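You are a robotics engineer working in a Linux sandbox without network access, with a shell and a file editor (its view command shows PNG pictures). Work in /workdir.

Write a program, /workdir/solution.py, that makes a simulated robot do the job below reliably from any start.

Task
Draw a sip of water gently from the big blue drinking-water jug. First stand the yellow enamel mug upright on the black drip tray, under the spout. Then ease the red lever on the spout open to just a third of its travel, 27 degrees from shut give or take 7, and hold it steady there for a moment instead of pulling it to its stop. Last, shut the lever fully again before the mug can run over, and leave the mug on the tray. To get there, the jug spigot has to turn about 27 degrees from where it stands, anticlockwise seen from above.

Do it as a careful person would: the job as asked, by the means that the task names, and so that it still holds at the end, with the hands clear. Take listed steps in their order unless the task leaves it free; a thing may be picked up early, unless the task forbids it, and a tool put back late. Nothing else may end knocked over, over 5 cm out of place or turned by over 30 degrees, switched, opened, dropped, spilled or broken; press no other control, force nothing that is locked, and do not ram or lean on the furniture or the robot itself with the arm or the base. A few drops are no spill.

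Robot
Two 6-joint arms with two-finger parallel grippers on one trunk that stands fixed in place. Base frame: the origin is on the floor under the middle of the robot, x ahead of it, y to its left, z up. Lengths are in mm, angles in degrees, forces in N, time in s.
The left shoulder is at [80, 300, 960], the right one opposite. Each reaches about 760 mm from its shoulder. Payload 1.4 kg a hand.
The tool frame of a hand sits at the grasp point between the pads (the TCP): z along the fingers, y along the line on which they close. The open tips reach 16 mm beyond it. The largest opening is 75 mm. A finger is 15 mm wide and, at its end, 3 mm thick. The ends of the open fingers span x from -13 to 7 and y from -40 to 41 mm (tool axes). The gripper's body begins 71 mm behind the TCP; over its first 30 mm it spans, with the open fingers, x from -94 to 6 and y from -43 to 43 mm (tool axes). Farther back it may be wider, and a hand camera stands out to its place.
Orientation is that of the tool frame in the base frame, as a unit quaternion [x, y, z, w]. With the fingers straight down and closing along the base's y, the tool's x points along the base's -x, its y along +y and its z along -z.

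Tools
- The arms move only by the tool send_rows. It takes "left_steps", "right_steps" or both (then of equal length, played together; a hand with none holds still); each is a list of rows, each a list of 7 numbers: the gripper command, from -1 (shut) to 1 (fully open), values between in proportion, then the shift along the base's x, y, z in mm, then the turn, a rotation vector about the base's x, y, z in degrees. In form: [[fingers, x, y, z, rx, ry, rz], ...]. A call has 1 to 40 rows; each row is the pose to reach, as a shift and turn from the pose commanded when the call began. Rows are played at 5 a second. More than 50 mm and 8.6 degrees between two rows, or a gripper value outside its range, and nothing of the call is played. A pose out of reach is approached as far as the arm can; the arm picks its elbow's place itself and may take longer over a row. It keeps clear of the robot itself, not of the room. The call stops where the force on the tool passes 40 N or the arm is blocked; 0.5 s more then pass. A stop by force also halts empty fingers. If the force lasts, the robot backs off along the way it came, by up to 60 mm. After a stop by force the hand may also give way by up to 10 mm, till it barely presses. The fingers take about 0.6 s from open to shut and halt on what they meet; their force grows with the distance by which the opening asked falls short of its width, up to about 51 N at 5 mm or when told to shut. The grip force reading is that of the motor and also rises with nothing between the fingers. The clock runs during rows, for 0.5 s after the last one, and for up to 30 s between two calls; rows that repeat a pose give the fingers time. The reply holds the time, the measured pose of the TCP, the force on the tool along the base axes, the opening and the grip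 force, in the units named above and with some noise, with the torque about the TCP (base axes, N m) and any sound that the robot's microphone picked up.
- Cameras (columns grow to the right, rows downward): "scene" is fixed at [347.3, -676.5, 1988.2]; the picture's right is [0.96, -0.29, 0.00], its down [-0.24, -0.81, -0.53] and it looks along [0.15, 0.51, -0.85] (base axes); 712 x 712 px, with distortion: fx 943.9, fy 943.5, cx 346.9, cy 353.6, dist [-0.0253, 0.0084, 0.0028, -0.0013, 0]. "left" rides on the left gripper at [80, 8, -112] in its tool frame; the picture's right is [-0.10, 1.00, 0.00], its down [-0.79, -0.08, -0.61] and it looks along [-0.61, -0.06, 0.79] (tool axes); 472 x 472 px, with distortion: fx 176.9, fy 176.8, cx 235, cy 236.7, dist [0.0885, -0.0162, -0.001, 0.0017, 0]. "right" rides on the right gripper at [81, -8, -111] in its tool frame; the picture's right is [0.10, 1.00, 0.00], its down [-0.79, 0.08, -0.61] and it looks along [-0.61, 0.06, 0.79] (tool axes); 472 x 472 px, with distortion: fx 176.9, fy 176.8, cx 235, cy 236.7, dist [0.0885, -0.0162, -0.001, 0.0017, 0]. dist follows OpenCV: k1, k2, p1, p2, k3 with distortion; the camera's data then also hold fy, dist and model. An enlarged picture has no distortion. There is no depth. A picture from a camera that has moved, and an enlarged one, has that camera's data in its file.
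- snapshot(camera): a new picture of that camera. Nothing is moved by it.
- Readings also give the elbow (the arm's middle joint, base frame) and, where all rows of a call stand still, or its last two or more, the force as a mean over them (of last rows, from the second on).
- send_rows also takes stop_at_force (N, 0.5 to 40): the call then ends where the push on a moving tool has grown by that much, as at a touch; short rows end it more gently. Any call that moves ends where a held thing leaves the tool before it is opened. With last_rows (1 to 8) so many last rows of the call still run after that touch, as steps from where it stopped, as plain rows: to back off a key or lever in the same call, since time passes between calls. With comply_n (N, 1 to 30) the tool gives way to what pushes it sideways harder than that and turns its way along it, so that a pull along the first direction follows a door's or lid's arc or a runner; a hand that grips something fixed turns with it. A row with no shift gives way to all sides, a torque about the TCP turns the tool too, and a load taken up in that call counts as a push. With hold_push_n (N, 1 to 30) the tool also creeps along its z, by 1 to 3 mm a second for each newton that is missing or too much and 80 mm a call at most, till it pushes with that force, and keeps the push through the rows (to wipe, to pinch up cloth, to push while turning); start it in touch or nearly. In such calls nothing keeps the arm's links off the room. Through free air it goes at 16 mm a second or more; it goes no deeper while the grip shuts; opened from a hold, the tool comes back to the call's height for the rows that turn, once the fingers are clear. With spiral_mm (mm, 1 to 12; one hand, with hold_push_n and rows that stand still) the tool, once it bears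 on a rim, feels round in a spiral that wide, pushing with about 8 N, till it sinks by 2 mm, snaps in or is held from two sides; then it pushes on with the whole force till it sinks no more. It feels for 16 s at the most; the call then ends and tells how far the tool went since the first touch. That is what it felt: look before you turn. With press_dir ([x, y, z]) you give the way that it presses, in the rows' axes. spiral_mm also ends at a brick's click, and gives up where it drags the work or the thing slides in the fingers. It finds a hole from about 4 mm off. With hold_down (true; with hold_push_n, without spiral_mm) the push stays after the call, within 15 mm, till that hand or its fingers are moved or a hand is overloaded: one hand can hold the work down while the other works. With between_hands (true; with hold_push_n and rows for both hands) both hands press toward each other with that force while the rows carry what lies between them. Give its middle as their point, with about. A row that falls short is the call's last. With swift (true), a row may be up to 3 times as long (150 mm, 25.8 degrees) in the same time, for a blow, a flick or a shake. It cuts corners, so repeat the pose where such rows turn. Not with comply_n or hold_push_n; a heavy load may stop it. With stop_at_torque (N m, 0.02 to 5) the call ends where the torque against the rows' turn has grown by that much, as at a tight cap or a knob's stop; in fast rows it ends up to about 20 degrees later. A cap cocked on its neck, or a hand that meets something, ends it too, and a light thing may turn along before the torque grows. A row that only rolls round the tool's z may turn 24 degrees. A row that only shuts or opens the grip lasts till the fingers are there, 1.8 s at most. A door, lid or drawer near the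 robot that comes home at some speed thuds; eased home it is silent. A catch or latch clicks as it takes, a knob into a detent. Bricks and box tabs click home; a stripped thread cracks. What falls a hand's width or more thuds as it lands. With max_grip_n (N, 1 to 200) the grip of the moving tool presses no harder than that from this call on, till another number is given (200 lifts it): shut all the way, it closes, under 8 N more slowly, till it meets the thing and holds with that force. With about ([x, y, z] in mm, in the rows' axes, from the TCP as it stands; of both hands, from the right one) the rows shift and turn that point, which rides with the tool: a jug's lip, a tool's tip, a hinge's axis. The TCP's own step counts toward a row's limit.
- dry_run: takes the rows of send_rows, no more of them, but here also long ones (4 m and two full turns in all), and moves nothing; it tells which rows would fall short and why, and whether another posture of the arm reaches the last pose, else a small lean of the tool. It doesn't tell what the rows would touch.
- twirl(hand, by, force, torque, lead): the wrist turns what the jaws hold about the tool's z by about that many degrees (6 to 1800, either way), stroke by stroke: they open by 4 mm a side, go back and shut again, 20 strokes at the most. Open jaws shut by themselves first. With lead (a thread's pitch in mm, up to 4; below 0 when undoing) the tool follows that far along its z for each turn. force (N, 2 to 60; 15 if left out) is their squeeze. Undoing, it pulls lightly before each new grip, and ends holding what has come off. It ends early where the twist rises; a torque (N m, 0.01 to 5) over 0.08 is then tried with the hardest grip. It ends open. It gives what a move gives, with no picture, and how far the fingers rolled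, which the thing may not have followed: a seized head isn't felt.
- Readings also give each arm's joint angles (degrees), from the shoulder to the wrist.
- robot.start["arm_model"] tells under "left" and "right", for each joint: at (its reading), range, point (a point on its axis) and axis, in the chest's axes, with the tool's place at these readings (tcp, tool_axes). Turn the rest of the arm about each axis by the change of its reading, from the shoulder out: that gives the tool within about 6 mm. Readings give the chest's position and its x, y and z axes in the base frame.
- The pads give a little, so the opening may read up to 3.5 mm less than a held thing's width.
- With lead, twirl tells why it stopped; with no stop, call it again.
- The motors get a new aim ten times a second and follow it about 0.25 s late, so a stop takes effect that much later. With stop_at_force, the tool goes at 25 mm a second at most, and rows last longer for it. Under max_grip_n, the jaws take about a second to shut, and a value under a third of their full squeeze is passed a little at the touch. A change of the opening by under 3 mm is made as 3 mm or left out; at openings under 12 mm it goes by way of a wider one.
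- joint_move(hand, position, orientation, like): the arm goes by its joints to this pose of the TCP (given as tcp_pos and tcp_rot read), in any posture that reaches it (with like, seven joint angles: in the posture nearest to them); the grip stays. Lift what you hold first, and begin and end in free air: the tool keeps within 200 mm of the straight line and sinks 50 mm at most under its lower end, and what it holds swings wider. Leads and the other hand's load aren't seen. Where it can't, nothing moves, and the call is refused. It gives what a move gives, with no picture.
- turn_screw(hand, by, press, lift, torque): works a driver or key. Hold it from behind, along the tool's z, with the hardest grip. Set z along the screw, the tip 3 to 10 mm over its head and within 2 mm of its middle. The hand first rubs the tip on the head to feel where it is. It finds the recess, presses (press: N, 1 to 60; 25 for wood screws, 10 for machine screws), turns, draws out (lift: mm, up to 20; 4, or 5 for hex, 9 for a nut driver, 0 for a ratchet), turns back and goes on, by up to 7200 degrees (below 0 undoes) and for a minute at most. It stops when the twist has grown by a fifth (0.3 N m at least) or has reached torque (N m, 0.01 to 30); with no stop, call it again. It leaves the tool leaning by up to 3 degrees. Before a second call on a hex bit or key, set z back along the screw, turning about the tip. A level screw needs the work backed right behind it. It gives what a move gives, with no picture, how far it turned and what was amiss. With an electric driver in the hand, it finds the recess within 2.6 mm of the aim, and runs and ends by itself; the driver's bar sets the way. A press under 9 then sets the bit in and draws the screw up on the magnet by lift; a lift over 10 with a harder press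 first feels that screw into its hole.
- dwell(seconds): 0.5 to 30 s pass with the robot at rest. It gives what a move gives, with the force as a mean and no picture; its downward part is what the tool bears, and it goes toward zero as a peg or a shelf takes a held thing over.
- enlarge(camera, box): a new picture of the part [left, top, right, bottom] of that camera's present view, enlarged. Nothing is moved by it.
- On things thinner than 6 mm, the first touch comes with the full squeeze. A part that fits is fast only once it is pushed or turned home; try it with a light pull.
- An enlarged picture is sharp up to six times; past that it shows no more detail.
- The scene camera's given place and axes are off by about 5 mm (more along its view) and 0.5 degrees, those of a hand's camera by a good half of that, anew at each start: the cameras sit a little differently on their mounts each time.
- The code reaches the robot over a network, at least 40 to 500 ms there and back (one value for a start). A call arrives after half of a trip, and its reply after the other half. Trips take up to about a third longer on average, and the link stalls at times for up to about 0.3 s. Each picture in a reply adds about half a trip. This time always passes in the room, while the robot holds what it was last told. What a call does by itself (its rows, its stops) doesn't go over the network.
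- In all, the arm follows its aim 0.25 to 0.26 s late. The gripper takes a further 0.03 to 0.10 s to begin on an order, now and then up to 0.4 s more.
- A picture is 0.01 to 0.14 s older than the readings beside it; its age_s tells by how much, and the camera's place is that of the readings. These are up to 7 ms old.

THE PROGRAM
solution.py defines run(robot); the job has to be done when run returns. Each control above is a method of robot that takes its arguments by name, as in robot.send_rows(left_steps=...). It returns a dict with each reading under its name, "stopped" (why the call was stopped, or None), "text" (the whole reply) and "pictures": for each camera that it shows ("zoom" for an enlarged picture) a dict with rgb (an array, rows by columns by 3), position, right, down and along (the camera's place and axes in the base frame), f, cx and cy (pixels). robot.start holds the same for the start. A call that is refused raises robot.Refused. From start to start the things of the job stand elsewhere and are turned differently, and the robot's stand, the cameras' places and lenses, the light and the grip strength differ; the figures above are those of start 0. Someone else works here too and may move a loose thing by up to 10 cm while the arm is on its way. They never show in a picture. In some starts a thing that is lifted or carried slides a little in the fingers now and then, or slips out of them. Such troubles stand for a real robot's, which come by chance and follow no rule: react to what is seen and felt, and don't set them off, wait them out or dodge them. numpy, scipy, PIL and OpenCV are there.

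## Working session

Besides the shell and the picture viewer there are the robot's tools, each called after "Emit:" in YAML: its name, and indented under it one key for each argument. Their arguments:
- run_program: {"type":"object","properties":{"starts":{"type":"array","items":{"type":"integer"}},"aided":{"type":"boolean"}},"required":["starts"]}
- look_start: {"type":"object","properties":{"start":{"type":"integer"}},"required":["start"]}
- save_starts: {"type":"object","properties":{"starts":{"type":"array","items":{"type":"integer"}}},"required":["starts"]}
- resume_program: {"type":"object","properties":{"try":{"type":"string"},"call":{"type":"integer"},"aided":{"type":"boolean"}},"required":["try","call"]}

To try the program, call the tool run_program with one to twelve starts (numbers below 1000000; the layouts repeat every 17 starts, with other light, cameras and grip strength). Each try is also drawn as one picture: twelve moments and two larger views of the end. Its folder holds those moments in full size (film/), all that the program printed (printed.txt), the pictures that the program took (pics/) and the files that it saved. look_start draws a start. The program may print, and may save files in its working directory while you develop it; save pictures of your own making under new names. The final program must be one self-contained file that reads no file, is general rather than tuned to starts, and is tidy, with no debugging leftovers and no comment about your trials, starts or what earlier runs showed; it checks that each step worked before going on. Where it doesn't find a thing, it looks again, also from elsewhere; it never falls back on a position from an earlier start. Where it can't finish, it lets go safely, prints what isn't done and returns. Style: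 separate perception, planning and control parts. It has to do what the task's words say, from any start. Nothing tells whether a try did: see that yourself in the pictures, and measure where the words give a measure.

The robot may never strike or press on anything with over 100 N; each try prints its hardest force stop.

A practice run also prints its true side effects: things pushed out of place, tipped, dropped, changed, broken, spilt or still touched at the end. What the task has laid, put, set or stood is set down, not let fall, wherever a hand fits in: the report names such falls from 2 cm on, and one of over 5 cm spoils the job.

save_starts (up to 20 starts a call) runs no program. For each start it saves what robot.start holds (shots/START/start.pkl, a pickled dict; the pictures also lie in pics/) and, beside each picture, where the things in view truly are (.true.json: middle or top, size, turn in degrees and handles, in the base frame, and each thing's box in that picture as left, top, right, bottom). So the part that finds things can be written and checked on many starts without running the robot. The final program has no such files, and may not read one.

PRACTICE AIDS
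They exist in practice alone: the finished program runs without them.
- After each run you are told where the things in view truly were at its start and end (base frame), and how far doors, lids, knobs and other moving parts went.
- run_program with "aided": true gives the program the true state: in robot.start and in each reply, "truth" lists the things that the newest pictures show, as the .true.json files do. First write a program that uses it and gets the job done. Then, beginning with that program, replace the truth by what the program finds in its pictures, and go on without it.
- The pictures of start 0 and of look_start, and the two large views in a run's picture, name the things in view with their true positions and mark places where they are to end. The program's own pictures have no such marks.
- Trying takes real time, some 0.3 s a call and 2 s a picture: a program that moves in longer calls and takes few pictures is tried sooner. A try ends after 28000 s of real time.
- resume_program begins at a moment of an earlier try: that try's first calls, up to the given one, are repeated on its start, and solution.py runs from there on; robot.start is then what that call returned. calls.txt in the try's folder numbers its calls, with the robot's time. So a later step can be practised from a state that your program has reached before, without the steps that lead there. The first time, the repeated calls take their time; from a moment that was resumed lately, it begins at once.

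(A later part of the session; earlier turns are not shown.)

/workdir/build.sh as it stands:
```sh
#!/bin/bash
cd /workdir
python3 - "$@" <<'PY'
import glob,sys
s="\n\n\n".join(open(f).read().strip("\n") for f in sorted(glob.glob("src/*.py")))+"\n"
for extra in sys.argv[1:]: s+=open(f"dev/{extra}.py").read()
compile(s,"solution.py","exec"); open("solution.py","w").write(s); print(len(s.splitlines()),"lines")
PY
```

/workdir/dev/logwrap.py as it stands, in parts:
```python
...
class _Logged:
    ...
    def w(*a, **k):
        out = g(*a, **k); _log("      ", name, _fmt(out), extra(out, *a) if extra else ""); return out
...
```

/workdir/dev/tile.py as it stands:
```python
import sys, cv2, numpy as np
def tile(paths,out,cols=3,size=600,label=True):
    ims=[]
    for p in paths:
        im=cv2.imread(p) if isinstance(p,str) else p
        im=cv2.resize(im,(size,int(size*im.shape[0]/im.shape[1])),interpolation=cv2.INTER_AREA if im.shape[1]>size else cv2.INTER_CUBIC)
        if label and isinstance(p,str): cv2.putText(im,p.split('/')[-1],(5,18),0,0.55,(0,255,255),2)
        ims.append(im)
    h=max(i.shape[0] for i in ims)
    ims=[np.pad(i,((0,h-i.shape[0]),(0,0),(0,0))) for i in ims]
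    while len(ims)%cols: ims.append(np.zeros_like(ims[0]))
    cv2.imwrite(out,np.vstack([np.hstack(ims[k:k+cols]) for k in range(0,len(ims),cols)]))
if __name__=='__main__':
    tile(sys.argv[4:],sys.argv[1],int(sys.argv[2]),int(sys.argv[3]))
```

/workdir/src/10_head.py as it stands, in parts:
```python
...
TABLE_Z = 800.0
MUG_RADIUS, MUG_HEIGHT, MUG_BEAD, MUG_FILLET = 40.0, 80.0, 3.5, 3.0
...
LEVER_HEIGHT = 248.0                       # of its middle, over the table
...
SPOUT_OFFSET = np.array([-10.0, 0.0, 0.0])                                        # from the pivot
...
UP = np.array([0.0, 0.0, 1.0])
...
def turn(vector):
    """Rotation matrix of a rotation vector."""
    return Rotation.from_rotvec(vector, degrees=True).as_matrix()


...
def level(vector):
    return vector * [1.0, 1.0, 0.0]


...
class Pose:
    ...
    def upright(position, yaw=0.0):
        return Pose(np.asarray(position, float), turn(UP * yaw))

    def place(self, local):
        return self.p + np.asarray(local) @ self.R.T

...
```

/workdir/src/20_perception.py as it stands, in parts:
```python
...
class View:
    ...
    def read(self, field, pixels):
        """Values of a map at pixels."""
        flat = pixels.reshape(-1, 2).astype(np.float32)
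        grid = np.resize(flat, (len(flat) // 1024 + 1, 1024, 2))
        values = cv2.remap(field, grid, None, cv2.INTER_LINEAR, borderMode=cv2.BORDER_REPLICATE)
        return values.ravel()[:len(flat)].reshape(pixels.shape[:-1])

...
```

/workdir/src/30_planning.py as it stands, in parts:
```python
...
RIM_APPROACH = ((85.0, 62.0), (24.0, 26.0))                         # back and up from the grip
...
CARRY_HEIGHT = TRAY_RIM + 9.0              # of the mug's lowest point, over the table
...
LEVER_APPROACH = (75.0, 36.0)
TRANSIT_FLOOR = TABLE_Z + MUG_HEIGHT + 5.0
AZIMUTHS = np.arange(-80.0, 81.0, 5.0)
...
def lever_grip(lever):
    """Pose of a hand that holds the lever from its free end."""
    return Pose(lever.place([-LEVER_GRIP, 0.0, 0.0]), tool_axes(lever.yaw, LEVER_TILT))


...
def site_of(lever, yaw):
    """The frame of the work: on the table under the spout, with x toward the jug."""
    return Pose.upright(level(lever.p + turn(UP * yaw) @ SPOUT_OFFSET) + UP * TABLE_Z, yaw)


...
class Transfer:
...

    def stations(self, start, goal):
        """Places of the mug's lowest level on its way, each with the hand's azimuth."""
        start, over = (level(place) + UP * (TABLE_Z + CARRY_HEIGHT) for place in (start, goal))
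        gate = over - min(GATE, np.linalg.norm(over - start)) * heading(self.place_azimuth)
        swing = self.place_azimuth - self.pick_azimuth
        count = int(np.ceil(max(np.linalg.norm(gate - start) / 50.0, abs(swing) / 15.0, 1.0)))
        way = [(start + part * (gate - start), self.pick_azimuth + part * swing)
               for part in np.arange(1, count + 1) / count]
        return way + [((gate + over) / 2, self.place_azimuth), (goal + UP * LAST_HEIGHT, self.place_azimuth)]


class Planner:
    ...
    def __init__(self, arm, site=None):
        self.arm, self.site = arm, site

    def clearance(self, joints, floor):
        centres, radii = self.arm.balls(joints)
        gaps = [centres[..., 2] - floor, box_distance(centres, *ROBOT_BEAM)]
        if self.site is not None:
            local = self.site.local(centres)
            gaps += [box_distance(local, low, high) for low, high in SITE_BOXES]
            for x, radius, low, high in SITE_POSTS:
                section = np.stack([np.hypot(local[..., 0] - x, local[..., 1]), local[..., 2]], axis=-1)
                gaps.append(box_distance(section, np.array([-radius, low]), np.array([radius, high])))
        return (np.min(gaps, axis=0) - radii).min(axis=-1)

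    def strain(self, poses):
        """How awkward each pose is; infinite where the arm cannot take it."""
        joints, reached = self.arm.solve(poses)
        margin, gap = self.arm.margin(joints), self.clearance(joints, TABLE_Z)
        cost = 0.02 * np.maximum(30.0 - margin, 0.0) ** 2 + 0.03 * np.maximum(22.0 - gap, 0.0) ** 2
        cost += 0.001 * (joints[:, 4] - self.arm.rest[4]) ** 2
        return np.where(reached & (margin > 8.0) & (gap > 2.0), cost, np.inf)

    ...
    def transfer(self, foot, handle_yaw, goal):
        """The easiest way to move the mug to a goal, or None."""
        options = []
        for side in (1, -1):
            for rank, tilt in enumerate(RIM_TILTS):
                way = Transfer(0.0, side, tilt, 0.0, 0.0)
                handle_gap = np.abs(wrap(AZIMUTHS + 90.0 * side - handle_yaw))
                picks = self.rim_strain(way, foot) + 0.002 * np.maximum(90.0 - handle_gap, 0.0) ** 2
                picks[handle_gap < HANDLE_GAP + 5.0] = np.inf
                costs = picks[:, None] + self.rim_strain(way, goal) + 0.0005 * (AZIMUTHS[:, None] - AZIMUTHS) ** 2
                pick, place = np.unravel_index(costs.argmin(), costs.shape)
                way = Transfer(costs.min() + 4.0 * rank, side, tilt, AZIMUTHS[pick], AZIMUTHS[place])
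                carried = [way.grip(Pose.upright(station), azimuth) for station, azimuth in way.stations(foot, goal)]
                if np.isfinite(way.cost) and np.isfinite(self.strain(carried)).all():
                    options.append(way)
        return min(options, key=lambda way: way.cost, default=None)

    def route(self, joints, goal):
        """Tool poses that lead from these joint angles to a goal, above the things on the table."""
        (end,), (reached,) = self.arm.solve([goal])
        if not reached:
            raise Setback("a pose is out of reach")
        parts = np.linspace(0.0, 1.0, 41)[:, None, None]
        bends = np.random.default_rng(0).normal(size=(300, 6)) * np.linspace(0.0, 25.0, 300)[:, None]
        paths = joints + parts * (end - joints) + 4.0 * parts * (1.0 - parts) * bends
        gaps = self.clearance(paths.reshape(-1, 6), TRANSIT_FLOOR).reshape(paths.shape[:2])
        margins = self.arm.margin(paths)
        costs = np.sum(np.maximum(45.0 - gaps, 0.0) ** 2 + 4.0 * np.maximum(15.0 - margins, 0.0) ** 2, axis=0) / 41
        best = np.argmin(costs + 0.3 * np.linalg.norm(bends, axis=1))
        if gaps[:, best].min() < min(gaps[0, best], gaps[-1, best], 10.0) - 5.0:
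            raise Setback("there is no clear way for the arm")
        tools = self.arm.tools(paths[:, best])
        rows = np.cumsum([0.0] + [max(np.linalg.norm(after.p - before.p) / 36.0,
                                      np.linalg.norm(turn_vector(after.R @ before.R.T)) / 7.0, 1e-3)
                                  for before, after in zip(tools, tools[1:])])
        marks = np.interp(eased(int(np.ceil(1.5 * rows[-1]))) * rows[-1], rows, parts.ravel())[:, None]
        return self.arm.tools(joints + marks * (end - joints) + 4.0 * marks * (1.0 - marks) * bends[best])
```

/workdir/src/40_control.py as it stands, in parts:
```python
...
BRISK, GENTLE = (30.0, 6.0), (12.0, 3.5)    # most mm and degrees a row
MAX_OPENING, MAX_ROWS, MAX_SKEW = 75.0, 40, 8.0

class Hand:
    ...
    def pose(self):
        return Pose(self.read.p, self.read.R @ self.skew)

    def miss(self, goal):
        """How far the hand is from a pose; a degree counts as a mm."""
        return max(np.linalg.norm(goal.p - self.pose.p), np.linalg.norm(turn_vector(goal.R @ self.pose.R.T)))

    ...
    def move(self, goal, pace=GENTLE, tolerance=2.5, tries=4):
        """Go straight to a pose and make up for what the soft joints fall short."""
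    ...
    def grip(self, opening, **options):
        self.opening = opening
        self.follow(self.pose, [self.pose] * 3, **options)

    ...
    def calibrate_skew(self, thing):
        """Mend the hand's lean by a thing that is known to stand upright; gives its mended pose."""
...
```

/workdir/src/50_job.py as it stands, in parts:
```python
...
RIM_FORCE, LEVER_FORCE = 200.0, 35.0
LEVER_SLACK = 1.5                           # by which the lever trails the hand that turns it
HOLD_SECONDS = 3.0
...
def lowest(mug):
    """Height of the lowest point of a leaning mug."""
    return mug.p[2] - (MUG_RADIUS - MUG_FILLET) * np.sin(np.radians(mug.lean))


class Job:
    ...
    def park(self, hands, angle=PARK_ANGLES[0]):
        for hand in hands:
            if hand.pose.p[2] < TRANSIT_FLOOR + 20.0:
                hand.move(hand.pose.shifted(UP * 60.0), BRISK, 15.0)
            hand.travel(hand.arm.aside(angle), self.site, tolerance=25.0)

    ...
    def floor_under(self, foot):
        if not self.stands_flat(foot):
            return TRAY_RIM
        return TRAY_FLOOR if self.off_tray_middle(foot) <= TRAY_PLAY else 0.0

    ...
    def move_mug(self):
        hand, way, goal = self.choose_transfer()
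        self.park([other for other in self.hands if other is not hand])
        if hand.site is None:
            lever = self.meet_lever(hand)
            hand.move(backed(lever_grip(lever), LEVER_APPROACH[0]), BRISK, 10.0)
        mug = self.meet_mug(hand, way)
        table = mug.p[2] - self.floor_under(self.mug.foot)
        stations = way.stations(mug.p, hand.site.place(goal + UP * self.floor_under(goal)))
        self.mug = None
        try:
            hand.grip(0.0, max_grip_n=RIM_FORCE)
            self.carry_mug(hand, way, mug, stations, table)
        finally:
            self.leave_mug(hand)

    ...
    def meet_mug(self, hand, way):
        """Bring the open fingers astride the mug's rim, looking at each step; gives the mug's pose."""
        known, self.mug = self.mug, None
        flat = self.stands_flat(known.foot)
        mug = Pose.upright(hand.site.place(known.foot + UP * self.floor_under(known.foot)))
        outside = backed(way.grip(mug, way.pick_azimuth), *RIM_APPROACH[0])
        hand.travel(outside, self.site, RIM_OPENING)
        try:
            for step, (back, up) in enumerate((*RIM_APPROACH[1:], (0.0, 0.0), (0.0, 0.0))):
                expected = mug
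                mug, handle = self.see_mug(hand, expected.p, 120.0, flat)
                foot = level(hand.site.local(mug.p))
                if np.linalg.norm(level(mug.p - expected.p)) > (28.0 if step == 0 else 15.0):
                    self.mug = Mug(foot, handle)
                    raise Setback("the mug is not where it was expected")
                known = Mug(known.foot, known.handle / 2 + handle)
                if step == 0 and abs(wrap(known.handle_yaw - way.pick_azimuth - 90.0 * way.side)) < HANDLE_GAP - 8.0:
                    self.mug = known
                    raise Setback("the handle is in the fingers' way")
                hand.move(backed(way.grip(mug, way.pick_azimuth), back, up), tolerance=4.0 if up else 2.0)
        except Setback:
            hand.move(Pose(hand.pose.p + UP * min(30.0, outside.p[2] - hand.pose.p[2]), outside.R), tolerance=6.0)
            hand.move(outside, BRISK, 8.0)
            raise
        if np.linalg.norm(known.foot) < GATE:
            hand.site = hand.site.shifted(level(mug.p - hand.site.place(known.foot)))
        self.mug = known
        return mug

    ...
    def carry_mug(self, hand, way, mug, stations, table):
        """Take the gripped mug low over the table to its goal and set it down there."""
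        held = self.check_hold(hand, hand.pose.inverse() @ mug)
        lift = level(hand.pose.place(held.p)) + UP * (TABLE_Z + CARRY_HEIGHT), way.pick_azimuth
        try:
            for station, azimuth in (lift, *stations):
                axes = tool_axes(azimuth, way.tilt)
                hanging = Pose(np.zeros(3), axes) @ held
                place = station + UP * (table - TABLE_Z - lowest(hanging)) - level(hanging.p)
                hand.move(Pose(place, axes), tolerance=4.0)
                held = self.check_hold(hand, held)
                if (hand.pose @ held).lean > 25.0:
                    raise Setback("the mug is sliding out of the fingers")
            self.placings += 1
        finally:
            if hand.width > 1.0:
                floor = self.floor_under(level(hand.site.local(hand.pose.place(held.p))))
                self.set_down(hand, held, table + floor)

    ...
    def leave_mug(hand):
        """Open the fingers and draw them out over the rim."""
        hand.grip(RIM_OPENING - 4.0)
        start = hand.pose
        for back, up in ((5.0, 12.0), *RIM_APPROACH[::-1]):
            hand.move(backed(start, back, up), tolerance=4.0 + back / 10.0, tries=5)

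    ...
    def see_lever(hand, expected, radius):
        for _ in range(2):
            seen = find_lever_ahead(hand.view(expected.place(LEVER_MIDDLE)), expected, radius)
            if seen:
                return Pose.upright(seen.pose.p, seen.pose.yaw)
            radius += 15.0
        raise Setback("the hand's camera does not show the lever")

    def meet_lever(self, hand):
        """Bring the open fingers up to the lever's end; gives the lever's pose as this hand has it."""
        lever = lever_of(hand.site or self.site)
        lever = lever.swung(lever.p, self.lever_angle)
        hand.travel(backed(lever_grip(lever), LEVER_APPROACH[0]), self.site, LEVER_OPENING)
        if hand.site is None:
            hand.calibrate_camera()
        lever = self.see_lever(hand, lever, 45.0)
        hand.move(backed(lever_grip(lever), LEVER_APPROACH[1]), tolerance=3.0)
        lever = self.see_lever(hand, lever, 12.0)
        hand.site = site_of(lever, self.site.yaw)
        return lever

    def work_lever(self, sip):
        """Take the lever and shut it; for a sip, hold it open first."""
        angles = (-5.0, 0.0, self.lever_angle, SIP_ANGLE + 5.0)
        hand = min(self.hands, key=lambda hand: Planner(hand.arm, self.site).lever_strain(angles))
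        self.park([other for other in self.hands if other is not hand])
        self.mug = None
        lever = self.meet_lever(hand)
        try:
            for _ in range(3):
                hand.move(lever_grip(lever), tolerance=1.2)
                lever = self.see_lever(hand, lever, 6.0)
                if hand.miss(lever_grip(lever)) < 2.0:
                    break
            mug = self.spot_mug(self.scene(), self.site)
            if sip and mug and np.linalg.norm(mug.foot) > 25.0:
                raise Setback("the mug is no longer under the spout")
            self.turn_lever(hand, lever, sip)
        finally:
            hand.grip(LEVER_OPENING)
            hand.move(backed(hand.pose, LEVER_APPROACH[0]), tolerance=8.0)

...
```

View /workdir/runs/006_start0/film.png

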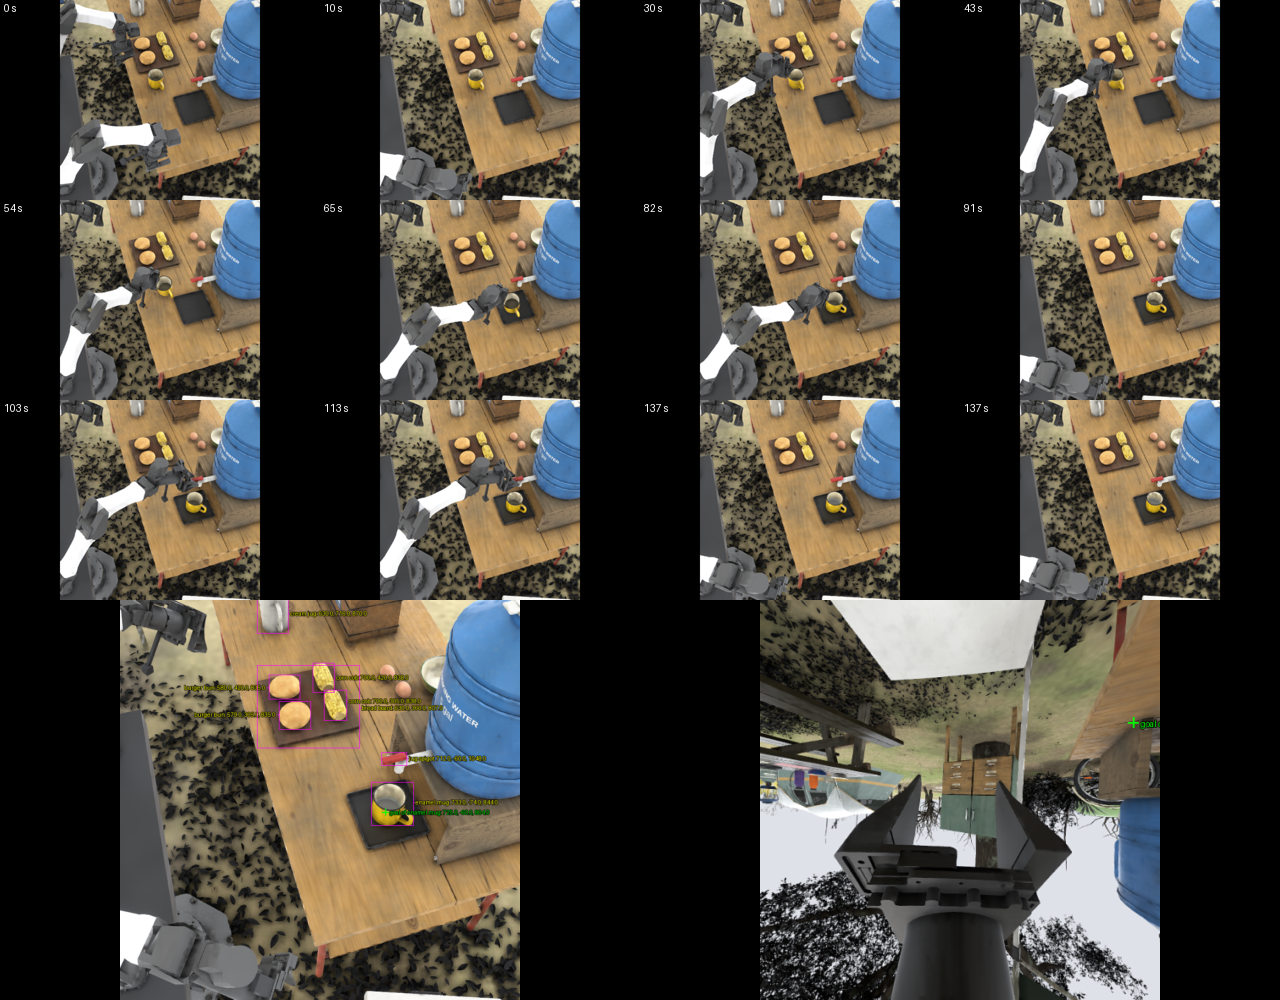

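```bash
cd /workdir && python3 - <<'EOF'
def sub(p,pairs):
    s=open(p).read()
    for a,b in pairs:
        assert s.count(a)==1,(p,a,s.count(a)); s=s.replace(a,b)
    open(p,'w').write(s)
sub('src/30_planning.py',[
("TRANSIT_FLOOR = TABLE_Z + MUG_HEIGHT + 5.0","TRANSIT_HEIGHT = MUG_HEIGHT + 5.0"),
("Pose.upright(level(lever.p + turn(UP * yaw) @ SPOUT_OFFSET) + UP * TABLE_Z, yaw)","Pose.upright(lever.p + turn(UP * yaw) @ SPOUT_OFFSET - UP * LEVER_HEIGHT, yaw)"),
("def stations(self, start, goal):","def stations(self, start, goal, table):"),
("UP * (TABLE_Z + CARRY_HEIGHT) for place","UP * (table + CARRY_HEIGHT) for place"),
("        way = [(start + part * (gate - start), self.pick_azimuth + part * swing)\n               for part in np.arange(1, count + 1) / count]",
 "        way = [(start + part * (gate - start), self.pick_azimuth + part * swing) for part in np.linspace(0, 1, count + 1)]"),
("        self.arm, self.site = arm, site\n","        self.arm, self.site = arm, site\n        self.table = site.p[2] if site else TABLE_Z\n"),
("    def clearance(self, joints, floor):\n","    def clearance(self, joints, height):\n        \"\"\"Least gap between the arm and the room, with the table taken as so much higher.\"\"\"\n"),
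("[centres[..., 2] - floor,","[centres[..., 2] - self.table - height,"),
("self.clearance(joints, TABLE_Z)","self.clearance(joints, 0.0)"),
("                carried = [way.grip(Pose.upright(station), azimuth) for station, azimuth in way.stations(foot, goal)]",
 "                carried = [way.grip(Pose.upright(station), azimuth)\n                           for station, azimuth in way.stations(foot, goal, self.table)]"),
("reshape(-1, 6), TRANSIT_FLOOR)","reshape(-1, 6), TRANSIT_HEIGHT)"),
])
sub('src/40_control.py',[("75.0, 40, 8.0","75.0, 40, 12.0")])
sub('src/50_job.py',[
("hand.pose.p[2] < TRANSIT_FLOOR + 20.0","hand.pose.p[2] < TABLE_Z + TRANSIT_HEIGHT + 20.0"),
("way.stations(mug.p, hand.site.place(goal + UP * self.floor_under(goal)))","way.stations(mug.p, level(hand.site.place(goal)) + UP * (table + self.floor_under(goal)), table)"),
("        lift = level(hand.pose.place(held.p)) + UP * (TABLE_Z + CARRY_HEIGHT), way.pick_azimuth\n",""),
("in (lift, *stations):","in stations:"),
("station + UP * (table - TABLE_Z - lowest(hanging)) - level","station - UP * lowest(hanging) - level"),
("((5.0, 12.0), *RIM_APPROACH[::-1])","((0.0, 11.0), *RIM_APPROACH[::-1])"),
("tolerance=4.0 + back / 10.0, tries=5","tolerance=4.0 + back / 8.0, tries=6"),
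("                return Pose.upright(seen.pose.p, seen.pose.yaw)\n","                lever = hand.calibrate_skew(seen.pose)\n                return Pose.upright(lever.p, lever.yaw)\n"),
("hand.move(lever_grip(lever), tolerance=1.2)","hand.move(lever_grip(lever), tolerance=2.5, tries=3)"),
("if hand.miss(lever_grip(lever)) < 2.0:","if hand.miss(lever_grip(lever)) < 3.5:"),
("LEVER_APPROACH[1]), tolerance=3.0)","LEVER_APPROACH[1]), tolerance=4.0)"),
("tolerance=4.0 if up else 2.0)","tolerance=4.0 if up else 2.5)"),
("LEVER_SLACK = 1.5 ","LEVER_SLACK = 1.0 "),
])
EOF
./build.sh logwrap
cat > dev/sum.py <<'EOF'
import sys,re,glob,numpy as np
def nums(s): return [float(x) for x in re.findall(r'-?\d+\.?\d*(?:e-?\d+)?',s)]
for d in sorted(sum((glob.glob(f'runs/{a}*') for a in sys.argv[1:]),[])):
    L=open(d+'/log.txt').read().splitlines(); print('==',d, open(d+'/printed.txt').read().strip().replace('\n',' / ')[:400])
    mug=None; w=None; holds=[]; lev=[]; zs=[]; last=None
    for l in L:
        m=re.search(r'MUG (\[.*?\]) y(-?\d+) t(\d+) z([\d.]+)',l)
        if m:
            new=(nums(m[1]),int(m[2]),int(m[3]),float(m[4]))
            if mug and np.linalg.norm(np.subtract(new[0],mug[0]))>4 and not re.search('carry_mug|set_down',l): print('  mug moved',l[:3],l[14:56].strip(),mug[0],'->',new)
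            mug=new
            if 'carry_mug>move' in l: zs.append(round(mug[0][2]-840))
        m=re.search(r' w([\d.]+) ',l); w=float(m[1]) if m else w
        s=l.strip()
        if '!!' in l: print('  ',l[:56],l[l.index('!!'):][:200])
        if s.startswith('choose'): print('  ',re.sub(r'np.float64|Transfer|choose_transfer','',s)[:150])
        if s.startswith('spot_mug'): print('  ',s,'true',mug)
        if s.startswith('see_mug'): print('  ',re.sub(' +',' ',s))
        if s.startswith('check_hold'): holds.append((w,round(nums(s)[-1]),mug and mug[2]))
        if 'leave_mug>grip' in l: print('   holds (w,lean,true)',holds,'z',zs); holds=[]; zs=[]
        if re.match(r'find_\w+ None',s): print('  ',last[:56],s)
        if re.search('swing|turn_lever',l):
            m=re.search(r'LEV (\S+)',l); a=re.search(r' az(\S+)',l); f=re.search(r'F\[(.*?)\]',l); lev.append((a and a[1],m and m[1],f and round(np.linalg.norm(nums(f[1])))))
        if l[:3].strip().isdigit(): last=l
    print('   lever (az,true,F)',' '.join(f'{a}/{b}/{c}' for a,b,c in lev),'calls',last[:3])
EOF
python3 dev/sum.py 006_start3
```

```text
1152 lines
== runs/006_start3 Done: a sip is in the mug and the lever is shut.
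   spot_mug foot[-58.5 176.6   0. ] h104.0 true ([620.4, 216.3, 840.0], 106, 0, 800.0)
    left (cost=(4.171802257948434), side=-1, tilt=68.0, pick_azimuth=(-15.0), place_azimuth=(-25.0)) [ 0. -0.  0.]
   see_mug [628.3 215.9 791.8] rv[0.7 0.7 0. ] arg112.0 skew[ 0.5 -2. -1.1]
   see_mug [625. 216.9 794.3] rv[ 0.1 -0.4 -0. ] arg120.0 skew[ 0.6 -1. -1.5]
   see_mug [624.9 218.8 795. ] rv[-0.2 -0.2 -0. ] arg132.0 skew[ 0.5 -0.5 -1.2]
  mug moved  54 move_mug>leave_mug>grip [668.3, 41.5, 848.0] -> ([676.0, 33.6, 844.0], 84, 0, 804.0)
   holds (w,lean,true) [(7.7, 2, 2), (5.9, 7, 7), (5.9, 9, 8), (5.9, 8, 8), (4.9, 11, 11), (4.9, 11, 11), (4.9, 11, 11), (4.9, 11, 11)] z [1, 16, 25, 26, 24, 34, 23, 23, 24, 24, 14]
  mug moved  55 move_mug>leave_mug>move [676.0, 33.6, 844.0] -> ([672.9, 30.9, 844.0], 78, 0, 804.0)
   spot_mug foot[  1.8 -10.6   0. ] h76.0 true ([672.9, 30.9, 844.0], 78, 0, 804.0)
   spot_mug foot[  1.8 -10.7   0. ] h76.0 true ([672.9, 30.9, 844.0], 78, 0, 804.0)
   spot_mug foot[  1.8 -10.8   0. ] h76.0 true ([672.9, 30.9, 844.0], 78, 0, 804.0)
   lever (az,true,F) 0.2/-0.0/1 21.2/20.2/3 29.0/28.0/6 None/28.0/None -1.5/-0.0/15 calls  86
```

Emit:
run_program:
  starts: [2,4,5,9,13,16]
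  aided: true

```text
start 2: the program ran to its end; ended at 522 s after 228 calls; force stops 0; side effects: none; picture: runs/007_start2/film.png
truly, at the start (base frame, mm): enamel mug middle [496.0, 131.0, 840.0], turned 128.0 degrees; drip tray top [675.0, 40.0, 804.0], turned -90.0 degrees; jug spigot middle [662.0, 40.0, 1048.0], turned to 0.0 degrees (shut 0.0, open 80.0); burger bun middle [529.0, 405.0, 835.0]; bread board middle [580.0, 460.0, 807.0], turned -90.0 degrees; burger bun middle [530.0, 520.0, 835.0]; corn cob middle [650.0, 405.0, 838.0], turned -90.0 degrees; corn cob middle [650.0, 520.0, 838.0], turned -90.0 degrees; drip tray middle [675.0, 40.0, 806.0], turned -90.0 degrees
truly, at the end (base frame, mm): enamel mug middle [496.0, 130.0, 840.0], turned 127.0 degrees; drip tray top [675.0, 40.0, 804.0], turned -90.0 degrees; jug spigot middle [662.0, 40.0, 1048.0], turned to 0.0 degrees (shut 0.0, open 80.0); burger bun middle [530.0, 520.0, 835.0]; burger bun middle [529.0, 405.0, 835.0]; bread board middle [580.0, 460.0, 807.0], turned -90.0 degrees; corn cob middle [650.0, 520.0, 838.0], turned -90.0 degrees; corn cob middle [650.0, 405.0, 838.0], turned -90.0 degrees
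truly, parts that move: jug spigot turns from 0 (shut) to 80 (open) degrees: 0 at the start, 0 to 0 on the way, 0 at the end
Setback: the hand's camera does not show the mug
Setback: the hand's camera does not show the mug
Setback: the hand's camera does not show the mug
Setback: the hand's camera does not show the mug
Setback: the hand's camera does not show the mug
Setback: the hand's camera does not show the mug
Setback: the hand's camera does not show the mug
Setback: the hand's camera does not show the mug
Setback: the hand's camera does not show the mug
Setback: the hand's camera does not show the mug
Setback: the hand's camera does not show the mug
Setback: the hand's camera does not show the mug
Setback: the hand's camera does not show the mug
Setback: the hand's camera does not show the mug
Setback: the hand's camera does not show the mug
Not done: the mug does not stand under the spout; the lever has not been held at a third of its travel.

start 4: the program ran to its end; ended at 162 s after 85 calls; force stops 0; side effects: none; picture: runs/007_start4/film.png
truly, at the start (base frame, mm): enamel mug middle [267.0, 80.0, 840.0], turned 156.0 degrees; drip tray top [475.0, -10.0, 804.0], turned -90.0 degrees; jug spigot middle [462.0, -10.0, 1048.0], turned to 0.0 degrees (shut 0.0, open 80.0); corn cob middle [450.0, 355.0, 838.0], turned -90.0 degrees; burger bun middle [329.0, 355.0, 835.0]; bread board middle [380.0, 410.0, 807.0], turned -90.0 degrees; corn cob middle [450.0, 470.0, 838.0], turned -90.0 degrees; burger bun middle [330.0, 470.0, 835.0]; egg middle [670.0, 370.0, 821.0], turned -90.0 degrees; egg middle [650.0, 450.0, 821.0], turned -90.0 degrees; drip tray middle [475.0, -10.0, 806.0], turned -90.0 degrees; enamel bowl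 middle [800.0, 370.0, 828.0], turned 121.0 degrees
truly, at the end (base frame, mm): enamel mug middle [464.0, 2.0, 844.0], turned 123.0 degrees; drip tray top [475.0, -10.0, 804.0], turned -90.0 degrees; jug spigot middle [462.0, -10.0, 1048.0], turned to -0.0 degrees (shut 0.0, open 80.0); burger bun middle [330.0, 470.0, 835.0]; corn cob middle [450.0, 470.0, 838.0], turned -90.0 degrees; burger bun middle [329.0, 355.0, 835.0]; bread board middle [380.0, 410.0, 807.0], turned -90.0 degrees; corn cob middle [450.0, 355.0, 838.0], turned -90.0 degrees; cream jug middle [380.0, 766.0, 870.0], turned -90.0 degrees; egg middle [650.0, 450.0, 821.0], turned -90.0 degrees; egg middle [670.0, 370.0, 821.0], turned -90.0 degrees
truly, parts that move: jug spigot turns from 0 (shut) to 80 (open) degrees: 0 at the start, 0 to 27.6 on the way, -0 at the end; churn crank turns from 0 (shut) to 360 (open) degrees: 0 at the start, 0 to 0 on the way, 0 at the end; churn lid turns from 0 (shut) to 100 (open) degrees: -0 at the start, -0 to -0 on the way, -0 at the end; water jug flip cap turns from 0 (shut) to 120 (open) degrees: -0 at the start, -0 to -0 on the way, -0 at the end
Setback: the hand's camera does not show the mug
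Done: a sip is in the mug and the lever is shut.

start 5: the program ran to its end; ended at 166 s after 90 calls; force stops 0; side effects: none; picture: runs/007_start5/film.png
truly, at the start (base frame, mm): enamel mug middle [580.0, 107.0, 840.0], turned -105.0 degrees; drip tray top [625.0, -60.0, 804.0], turned -90.0 degrees; jug spigot middle [612.0, -60.0, 1048.0], turned to 0.0 degrees (shut 0.0, open 80.0); burger bun middle [479.0, 305.0, 835.0]; burger bun middle [480.0, 420.0, 835.0]; bread board middle [530.0, 360.0, 807.0], turned -90.0 degrees; corn cob middle [600.0, 305.0, 838.0], turned -90.0 degrees; corn cob middle [600.0, 420.0, 838.0], turned -90.0 degrees; drip tray middle [625.0, -60.0, 806.0], turned -90.0 degrees
truly, at the end (base frame, mm): enamel mug middle [617.0, -80.0, 844.0], turned -101.0 degrees; drip tray top [625.0, -60.0, 804.0], turned -90.0 degrees; jug spigot middle [612.0, -60.0, 1048.0], turned to -0.0 degrees (shut 0.0, open 80.0); bread board middle [530.0, 360.0, 807.0], turned -90.0 degrees
truly, parts that move: jug spigot turns from 0 (shut) to 80 (open) degrees: 0 at the start, 0 to 27.7 on the way, -0 at the end
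Setback: the hand's camera does not show the mug
Done: a sip is in the mug and the lever is shut.

start 9: the program ran to its end; ended at 121 s after 74 calls; force stops 0; side effects: none; picture: runs/007_start9/film.png
truly, at the start (base frame, mm): enamel mug middle [331.0, 135.0, 840.0], turned -5.0 degrees; drip tray top [475.0, -10.0, 804.0], turned -90.0 degrees; jug spigot middle [462.0, -10.0, 1048.0], turned to 0.0 degrees (shut 0.0, open 80.0); corn cob middle [450.0, 355.0, 838.0], turned -90.0 degrees; burger bun middle [329.0, 355.0, 835.0]; bread board middle [380.0, 410.0, 807.0], turned -90.0 degrees; corn cob middle [450.0, 470.0, 838.0], turned -90.0 degrees; burger bun middle [330.0, 470.0, 835.0]; egg middle [670.0, 370.0, 821.0], turned -90.0 degrees; egg middle [650.0, 450.0, 821.0], turned -90.0 degrees; drip tray middle [475.0, -10.0, 806.0], turned -90.0 degrees; enamel bowl middle [800.0, 370.0, 828.0], turned 121.0 degrees
truly, at the end (base frame, mm): enamel mug middle [495.0, -16.0, 844.0], turned -15.0 degrees; drip tray top [475.0, -10.0, 804.0], turned -90.0 degrees; jug spigot middle [462.0, -10.0, 1048.0], turned to -0.0 degrees (shut 0.0, open 80.0); burger bun middle [330.0, 470.0, 835.0]; corn cob middle [450.0, 470.0, 838.0], turned -90.0 degrees; burger bun middle [329.0, 355.0, 835.0]; bread board middle [380.0, 410.0, 807.0], turned -90.0 degrees; corn cob middle [450.0, 355.0, 838.0], turned -90.0 degrees; cream jug middle [380.0, 766.0, 870.0], turned -90.0 degrees; egg middle [650.0, 450.0, 821.0], turned -90.0 degrees; churn crank middle [670.0, 720.0, 1010.0], turned to 0.0 degrees (shut 0.0, open 360.0); egg middle [670.0, 370.0, 821.0], turned -90.0 degrees; churn lid middle [666.0, 770.0, 974.0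], turned to -0.0 degrees (shut 0.0, open 100.0)
truly, parts that move: jug spigot turns from 0 (shut) to 80 (open) degrees: 0 at the start, 0 to 27.7 on the way, -0 at the end; churn crank turns from 0 (shut) to 360 (open) degrees: 0 at the start, 0 to 0 on the way, 0 at the end; churn lid turns from 0 (shut) to 100 (open) degrees: -0 at the start, -0 to -0 on the way, -0 at the end
Done: a sip is in the mug and the lever is shut.

start 13: the program ran to its end; ended at 220 s after 117 calls; force stops 0; side effects: none; picture: runs/007_start13/film.png
truly, at the start (base frame, mm): enamel mug middle [608.0, 151.0, 840.0], turned 1.0 degrees; drip tray top [675.0, -60.0, 804.0], turned -90.0 degrees; jug spigot middle [662.0, -60.0, 1048.0], turned to 0.0 degrees (shut 0.0, open 80.0); burger bun middle [529.0, 305.0, 835.0]; burger bun middle [530.0, 420.0, 835.0]; bread board middle [580.0, 360.0, 807.0], turned -90.0 degrees; corn cob middle [650.0, 305.0, 838.0], turned -90.0 degrees; drip tray middle [675.0, -60.0, 806.0], turned -90.0 degrees
truly, at the end (base frame, mm): enamel mug middle [698.0, -45.0, 844.0], turned -25.0 degrees; drip tray top [675.0, -60.0, 804.0], turned -90.0 degrees; jug spigot middle [662.0, -60.0, 1048.0], turned to 0.0 degrees (shut 0.0, open 80.0); burger bun middle [529.0, 305.0, 835.0]; bread board middle [580.0, 360.0, 807.0], turned -90.0 degrees
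truly, parts that move: jug spigot turns from 0 (shut) to 80 (open) degrees: 0 at the start, 0 to 0 on the way, 0 at the end
Setback: no hand can take the mug to the tray
Setback: no hand can take the mug to the tray
Setback: no hand can take the mug to the tray
Setback: no hand can take the mug to the tray
Setback: no hand can take the mug to the tray
Setback: no hand can take the mug to the tray
Setback: no hand can take the mug to the tray
Setback: no hand can take the mug to the tray
Setback: no hand can take the mug to the tray
Setback: no hand can take the mug to the tray
Setback: no hand can take the mug to the tray
Setback: no hand can take the mug to the tray
Setback: no hand can take the mug to the tray
Setback: no hand can take the mug to the tray
Setback: no hand can take the mug to the tray
Setback: no hand can take the mug to the tray
Setback: no hand can take the mug to the tray
Setback: no hand can take the mug to the tray
Setback: no hand can take the mug to the tray
Setback: no hand can take the mug to the tray
Setback: no hand can take the mug to the tray
Setback: no hand can take the mug to the tray
Setback: no hand can take the mug to the tray
Setback: no hand can take the mug to the tray
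Setback: no hand can take the mug to the tray
Not done: the mug does not stand under the spout; the lever has not been held at a third of its travel.

start 16: the program ran to its end; ended at 287 s after 151 calls; force stops 0; side effects: none; picture: runs/007_start16/film.png
truly, at the start (base frame, mm): enamel mug middle [488.0, 198.0, 840.0], turned 89.0 degrees; drip tray top [725.0, -10.0, 804.0], turned -90.0 degrees; jug spigot middle [712.0, -10.0, 1048.0], turned to 0.0 degrees (shut 0.0, open 80.0); burger bun middle [579.0, 355.0, 835.0]; burger bun middle [580.0, 470.0, 835.0]; bread board middle [630.0, 410.0, 807.0], turned -90.0 degrees; corn cob middle [700.0, 355.0, 838.0], turned -90.0 degrees; corn cob middle [700.0, 470.0, 838.0], turned -90.0 degrees; drip tray middle [725.0, -10.0, 806.0], turned -90.0 degrees
truly, at the end (base frame, mm): enamel mug middle [731.0, 7.0, 844.0], turned 78.0 degrees; drip tray top [725.0, -10.0, 804.0], turned -90.0 degrees; jug spigot middle [712.0, -10.0, 1048.0], turned to -0.0 degrees (shut 0.0, open 80.0); burger bun middle [580.0, 470.0, 835.0]; burger bun middle [579.0, 355.0, 835.0]; bread board middle [630.0, 410.0, 807.0], turned -90.0 degrees; corn cob middle [700.0, 470.0, 838.0], turned -90.0 degrees; corn cob middle [700.0, 355.0, 838.0], turned -90.0 degrees; cream jug middle [630.0, 766.0, 870.0], turned -90.0 degrees
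truly, parts that move: jug spigot turns from 0 (shut) to 80 (open) degrees: 0 at the start, 0 to 27.2 on the way, -0 at the end
Setback: the hand's camera does not show the mug
Setback: the handle is in the fingers' way
Setback: the hand's camera does not show the mug
Setback: the hand's camera does not show the mug
Setback: the hand's camera does not show the mug
Done: a sip is in the mug and the lever is shut.
```

```bash
cd /workdir; python3 dev/sum.py 007_start13 007_start16 | cut -c1-260; for s in 2 4 5 16; do grep -B1 "find_mug None" runs/007_start$s/log.txt | grep snapshot | head -3 | awk -v s=$s '{printf "%s:%s ", s,$1}'; done
```

```text
== runs/007_start13 Setback: no hand can take the mug to the tray / Setback: no hand can take the mug to the tray / Setback: no hand can take the mug to the tray / Setback: no hand can take the mug to the tray / Setback: no hand can take the mug to the tray / 
   spot_mug foot[-86.9 209.8   0. ] h4.0 true ([588.5, 150.7, 840.0], 1, 0, 800.0)
    left (cost=(4.165310724571376), side=-1, tilt=68.0, pick_azimuth=(-20.0), place_azimuth=(-30.0)) [0. 0. 0.]
   see_mug [594.5 151.2 796. ] rv[-0.1 0.6 0. ] arg-180.0 skew[-0.2 -0.7 0.6]
   see_mug [592.9 152.3 798.3] rv[-0.1 -0.2 0. ] arg-180.0 skew[-0.3 -0.2 0.7]
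   see_mug [591.4 151.6 798.8] rv[-0.2 -0.3 0. ] arg-180.0 skew[-0.4 0.5 0.8]
  mug moved  23 _run_code>move_mug>grip [588.5, 150.7, 840.0] -> ([594.7, 150.1, 841.0], -9, 1, 800.0)
   holds (w,lean,true) [(5.1, 1, 1), (4.8, 1, 0), (4.8, 2, 1), (4.8, 2, 1), (4.8, 2, 1), (4.8, 2, 1), (4.8, 2, 1), (4.8, 2, 1)] z [3, 17, 34, 20, 23, 21, 20, 19, 11]
    54 snapshot  survey>views>scene                         find_mug None
   spot_mug None true ([669.6, -60.7, 844.0], -19, 0, 804.0)
    57 snapshot  survey>views>scene                         find_mug None
   spot_mug None true ([669.6, -60.7, 844.0], -19, 0, 804.0)
    59 snapshot  survey>views>view                          find_lever None
    59 snapshot  survey>views>view                          find_mug None
   spot_mug None true ([669.6, -60.7, 844.0], -19, 0, 804.0)
   spot_mug foot[ -6.4 -30.6   0. ] h176.0 true ([669.6, -60.7, 844.0], -19, 0, 804.0)
    left (cost=(3.522173015995504), side=-1, tilt=68.0, pick_azimuth=(-25.0), place_azimuth=(-25.0)) [ 0.3 -6.4  0. ]
   see_mug [673.3 -62. 802.8] rv[0.2 0.2 0. ] arg-180.0 skew[-0.3 -0.1 0.7]
   see_mug [672.9 -58.2 804.7] rv[-0.3 -0.3 0. ] arg-180.0 skew[-0.4 0.7 1. ]
   see_mug [674.4 -58.7 806.3] rv[ 0. -0.2 0. ] arg-180.0 skew[-0.3 1.2 0.8]
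  mug moved  72 _run_code>move_mug>grip [669.6, -60.7, 844.0] -> ([676.3, -63.8, 845.0], -25, 1, 804.0)
   holds (w,lean,true) [(4.5, 0, 1), (4.5, 1, 0), (4.5, 1, 1), (4.5, 1, 0), (4.5, 1, 1)] z [4, 5, 14, 21, 25, 22, 49, 18, 10, 12]
   103 snapshot  survey>views>scene                         find_mug None
   spot_mug None true ([680.3, -36.8, 844.0], -25, 0, 804.0)
   106 snapshot  survey>views>scene                         find_mug None
   spot_mug None true ([680.3, -36.8, 844.0], -25, 0, 804.0)
   108 snapshot  survey>views>view                          find_lever None
   108 snapshot  survey>views>view                          find_mug None
   spot_mug None true ([680.3, -36.8, 844.0], -25, 0, 804.0)
   110 snapshot  survey>views>view                          find_mug None
   spot_mug None true ([680.3, -36.8, 844.0], -25, 0, 804.0)
   114 snapshot  survey>views>view                          find_lever None
   114 snapshot  survey>views>view                          find_mug None
   spot_mug None true ([680.3, -36.8, 844.0], -25, 0, 804.0)
   spot_mug foot[34.   6.9  0. ] h132.0 true ([680.3, -36.8, 844.0], -25, 0, 804.0)
   lever (az,true,F)  calls 117
== runs/007_start16 Setback: the hand's camera does not show the mug / Setback: the handle is in the fingers' way / Setback: the hand's camera does not show the mug / Setback: the hand's camera does not show the mug / Setback: the hand's camera does not show t
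   spot_mug foot[-240.9  185.9    0. ] h-92.0 true ([487.7, 178.5, 840.0], 89, 0, 800.0)
    right (cost=(4.30523046080049), side=1, tilt=68.0, pick_azimuth=(50.0), place_azimuth=(35.0)) [-0. -0.  0.]
   see_mug [496.7 180.4 798. ] rv[0.1 0.6 0. ] arg88.0 skew[ 0.1 -1. 0.9]
   see_mug [497.2 175.4 800.2] rv[ 0.4 -0.2 0. ] arg-160.0 skew[ 0.2 -0.1 0.7]
    22 snapshot  meet_mug>see_mug>view                      find_mug None
   spot_mug foot[-241.   186.4    0. ] h-96.0 true ([487.7, 178.5, 840.0], 89, 0, 800.0)
    right (cost=(4.3006800289370375), side=1, tilt=68.0, pick_azimuth=(45.0), place_azimuth=(30.0)) [-0. -0.  0.]
   see_mug [495.5 178.6 797.6] rv[-0.3 0.1 0. ] arg88.0 skew[ 0.1 -0.7 1. ]
    right (cost=(4.277134425939356), side=-1, tilt=68.0, pick_azimuth=(40.0), place_azimuth=(25.0)) [-0. -0.  0.]
   see_mug [494.2 178.9 796.8] rv[-0.3 0. -0. ] arg-148.0 skew[-0.1 -1.1 1.4]
   see_mug [495.7 174.8 798.7] rv[ 0. -0.3 0. ] arg-144.0 skew[-0.3 -0.5 1.9]
    39 snapshot  meet_mug>see_mug>view                      find_mug None
   spot_mug foot[-241.2  186.3    0. ] h-88.0 true ([487.7, 178.5, 840.0], 89, 0, 800.0)
    right (cost=(4.300851361179725), side=1, tilt=68.0, pick_azimuth=(45.0), place_azimuth=(30.0)) [-0. -0.  0.]
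   see_mug [496.5 180.2 797.7] rv[0.1 0.4 0. ] arg-164.0 skew[ 0. -1.2 1.1]
   see_mug [497.5 175.3 800. ] rv[ 0.4 -0.2 -0. ] arg84.0 skew[ 0.1 -0.2 0.9]
    57 snapshot  meet_mug>see_mug>view                      find_mug None
   spot_mug foot[-241.1  186.3    0. ] h-96.0 true ([487.7, 178.5, 840.0], 89, 0, 800.0)
    right (cost=(4.300848310845762), side=1, tilt=68.0, pick_azimuth=(45.0), place_azimuth=(30.0)) [-0. -0.  0.]
   see_mug [495. 178.6 797.6] rv[-0.2 0.1 -0. ] arg-164.0 skew[ 0. -0.6 1.1]
   see_mug [497.3 175.2 799.9] rv[ 0.2 -0.1 -0. ] arg84.0 skew[0.1 0. 0.9]
    71 snapshot  meet_mug>see_mug>view                      find_mug None
   spot_mug foot[-241.   186.1    0. ] h-88.0 true ([487.7, 178.5, 840.0], 89, 0, 800.0)
    right (cost=(4.300367665411719), side=1, tilt=68.0, pick_azimuth=(45.0), place_azimuth=(30.0)) [-0. -0.  0.]
   see_mug [495. 178.4 797.7] rv[-0.2 0.2 0. ] arg-164.0 skew[ 0.1 -0.6 1. ]
   see_mug [496.2 174.8 800.4] rv[ 0.3 -0.3 0. ] arg84.0 skew[0.1 0.3 1. ]
   see_mug [495.9 174.8 800.9] rv[ 0.1 -0.3 -0. ] arg-160.0 skew[-0. 1. 1.2]
  mug moved 116 move_mug>leave_mug>grip [724.6, -14.2, 848.0] -> ([726.9, -12.1, 844.0], 78, 0, 804.0)
   holds (w,lean,true) [(5.3, 1, 1), (5.0, 2, 1), (5.0, 3, 2), (5.0, 3, 2), (5.0, 2, 2), (5.0, 3, 2), (4.0, 5, 5), (4.0, 5, 5), (4.0, 5, 5), (4.0, 5, 5)] z [0, 16, 16, 19, 30, 23, 23, 26, 37, 28, 23, 28, 28, 17]
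   spot_mug foot[1.8 3.7 0. ] h-96.0 true ([726.9, -12.1, 844.0], 78, 0, 804.0)
   spot_mug foot[1.9 3.6 0. ] h-96.0 true ([726.9, -12.1, 844.0], 78, 0, 804.0)
   spot_mug foot[1.7 3.6 0. ] h-96.0 true ([726.9, -12.1, 844.0], 78, 0, 804.0)
   lever (az,true,F) 0.8/0.3/2 21.4/20.4/5 28.3/27.2/4 None/27.2/None 0.0/-0.0/8 -1.7/-0.0/5 calls 151
2:21 2:35 2:49 4:19 5:21 16:22 16:39 16:57 
```

```bash
cd /workdir && python3 - <<'EOF'
import sys; sys.path.insert(0,'dev')
from tile import tile
import cv2
ims=[cv2.imread(p)[60:400,66:406] for p in ['runs/007_start2/pics/021_right.png','runs/007_start4/pics/019_right.png','runs/007_start16/pics/022_right.png','runs/007_start16/pics/039_right.png']]
ims+= [cv2.imread('runs/007_start16/pics/'+sorted(f for f in __import__('os').listdir('runs/007_start16/pics') if f.endswith('right.png'))[1])[60:400,66:406], 'runs/007_start13/pics/054_scene.png']
tile(ims,'dev/t.png',3,560)
EOF
```

```text
[ WARN:0@0.008] global loadsave.cpp:275 findDecoder imread_('runs/007_start2/pics/021_right.png'): can't open/read file: check file path/integrity
Traceback (most recent call last):
  File "<stdin>", line 4, in <module>
TypeError: 'NoneType' object is not subscriptable
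```

View /workdir/dev/t.png

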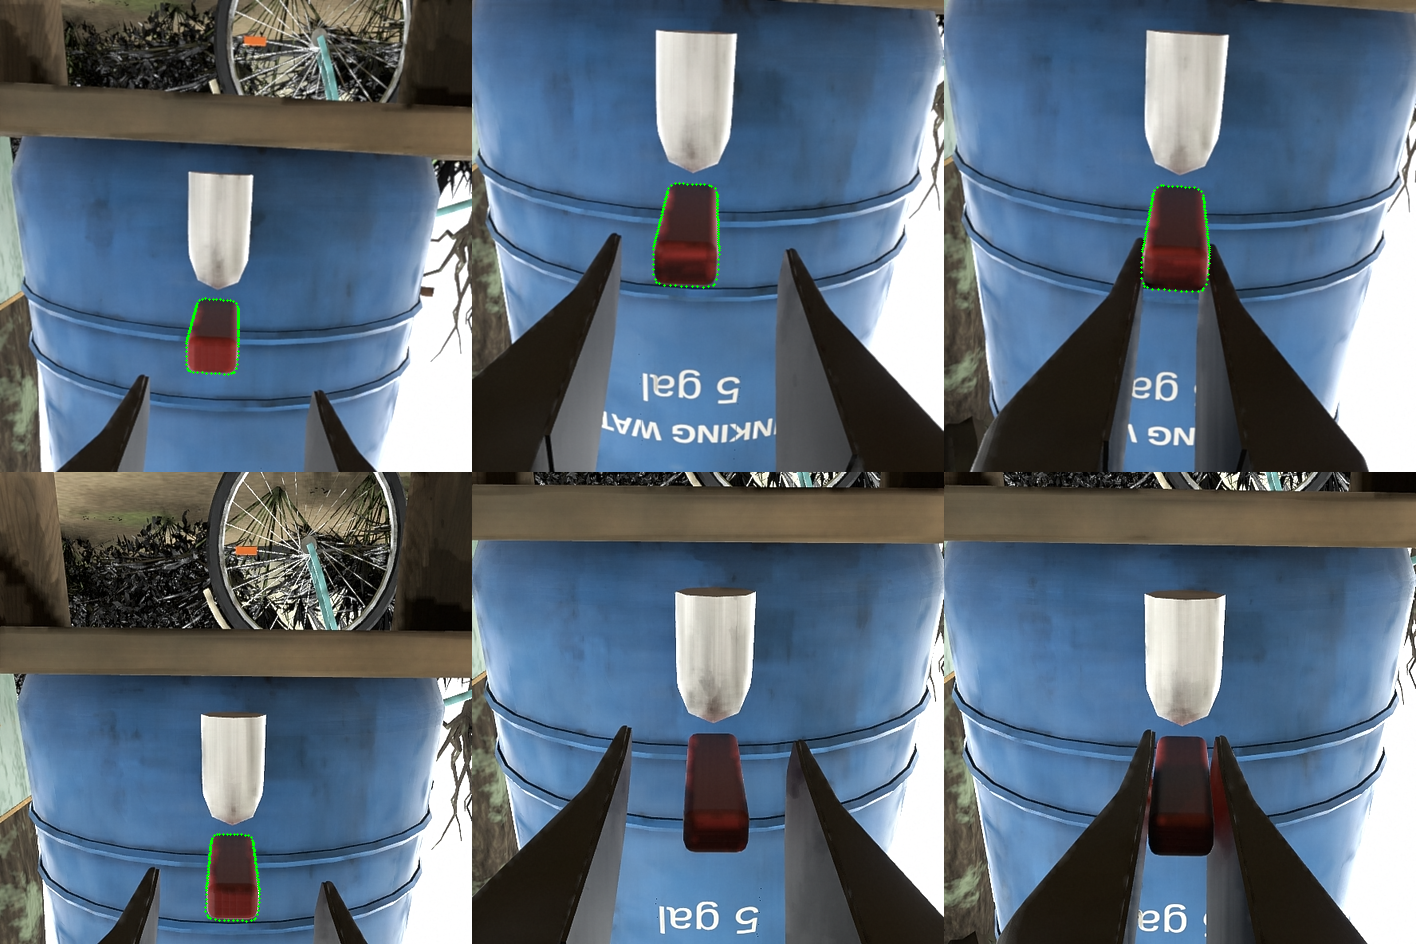

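```bash
cd /workdir && ls runs/007_start2/pics | grep png | head -12 | tr '\n' ' '; python3 - <<'EOF'
import sys,glob; sys.path.insert(0,'dev')
from tile import tile
import cv2
def g(s,n):
    f=[p for k in (n,n-1,n+1) for p in glob.glob(f'runs/007_start{s}/pics/{k:03d}_*.png')][0]; print(f); return f
ims=[cv2.imread(g(*a))[30:400,51:421] for a in ((2,21),(4,19),(16,22),(16,39))]
ims+= [cv2.imread(sorted(glob.glob('runs/007_start16/pics/*right.png'))[1])[30:400,51:421], g(13,54)]
tile(ims,'dev/t.png',3,520)
EOF
```

```text
000_left.png 000_right.png 000_scene.png 006_scene.png 009_zoom.png 010_zoom.png 012_zoom.png 019_right.png 022_right.png 025_right.png 033_scene.png 037_right.png runs/007_start2/pics/022_right.pngTraceback (most recent call last):
  File "<stdin>", line 6, in <module>
  File "<stdin>", line 5, in g
IndexError: list index out of range
```

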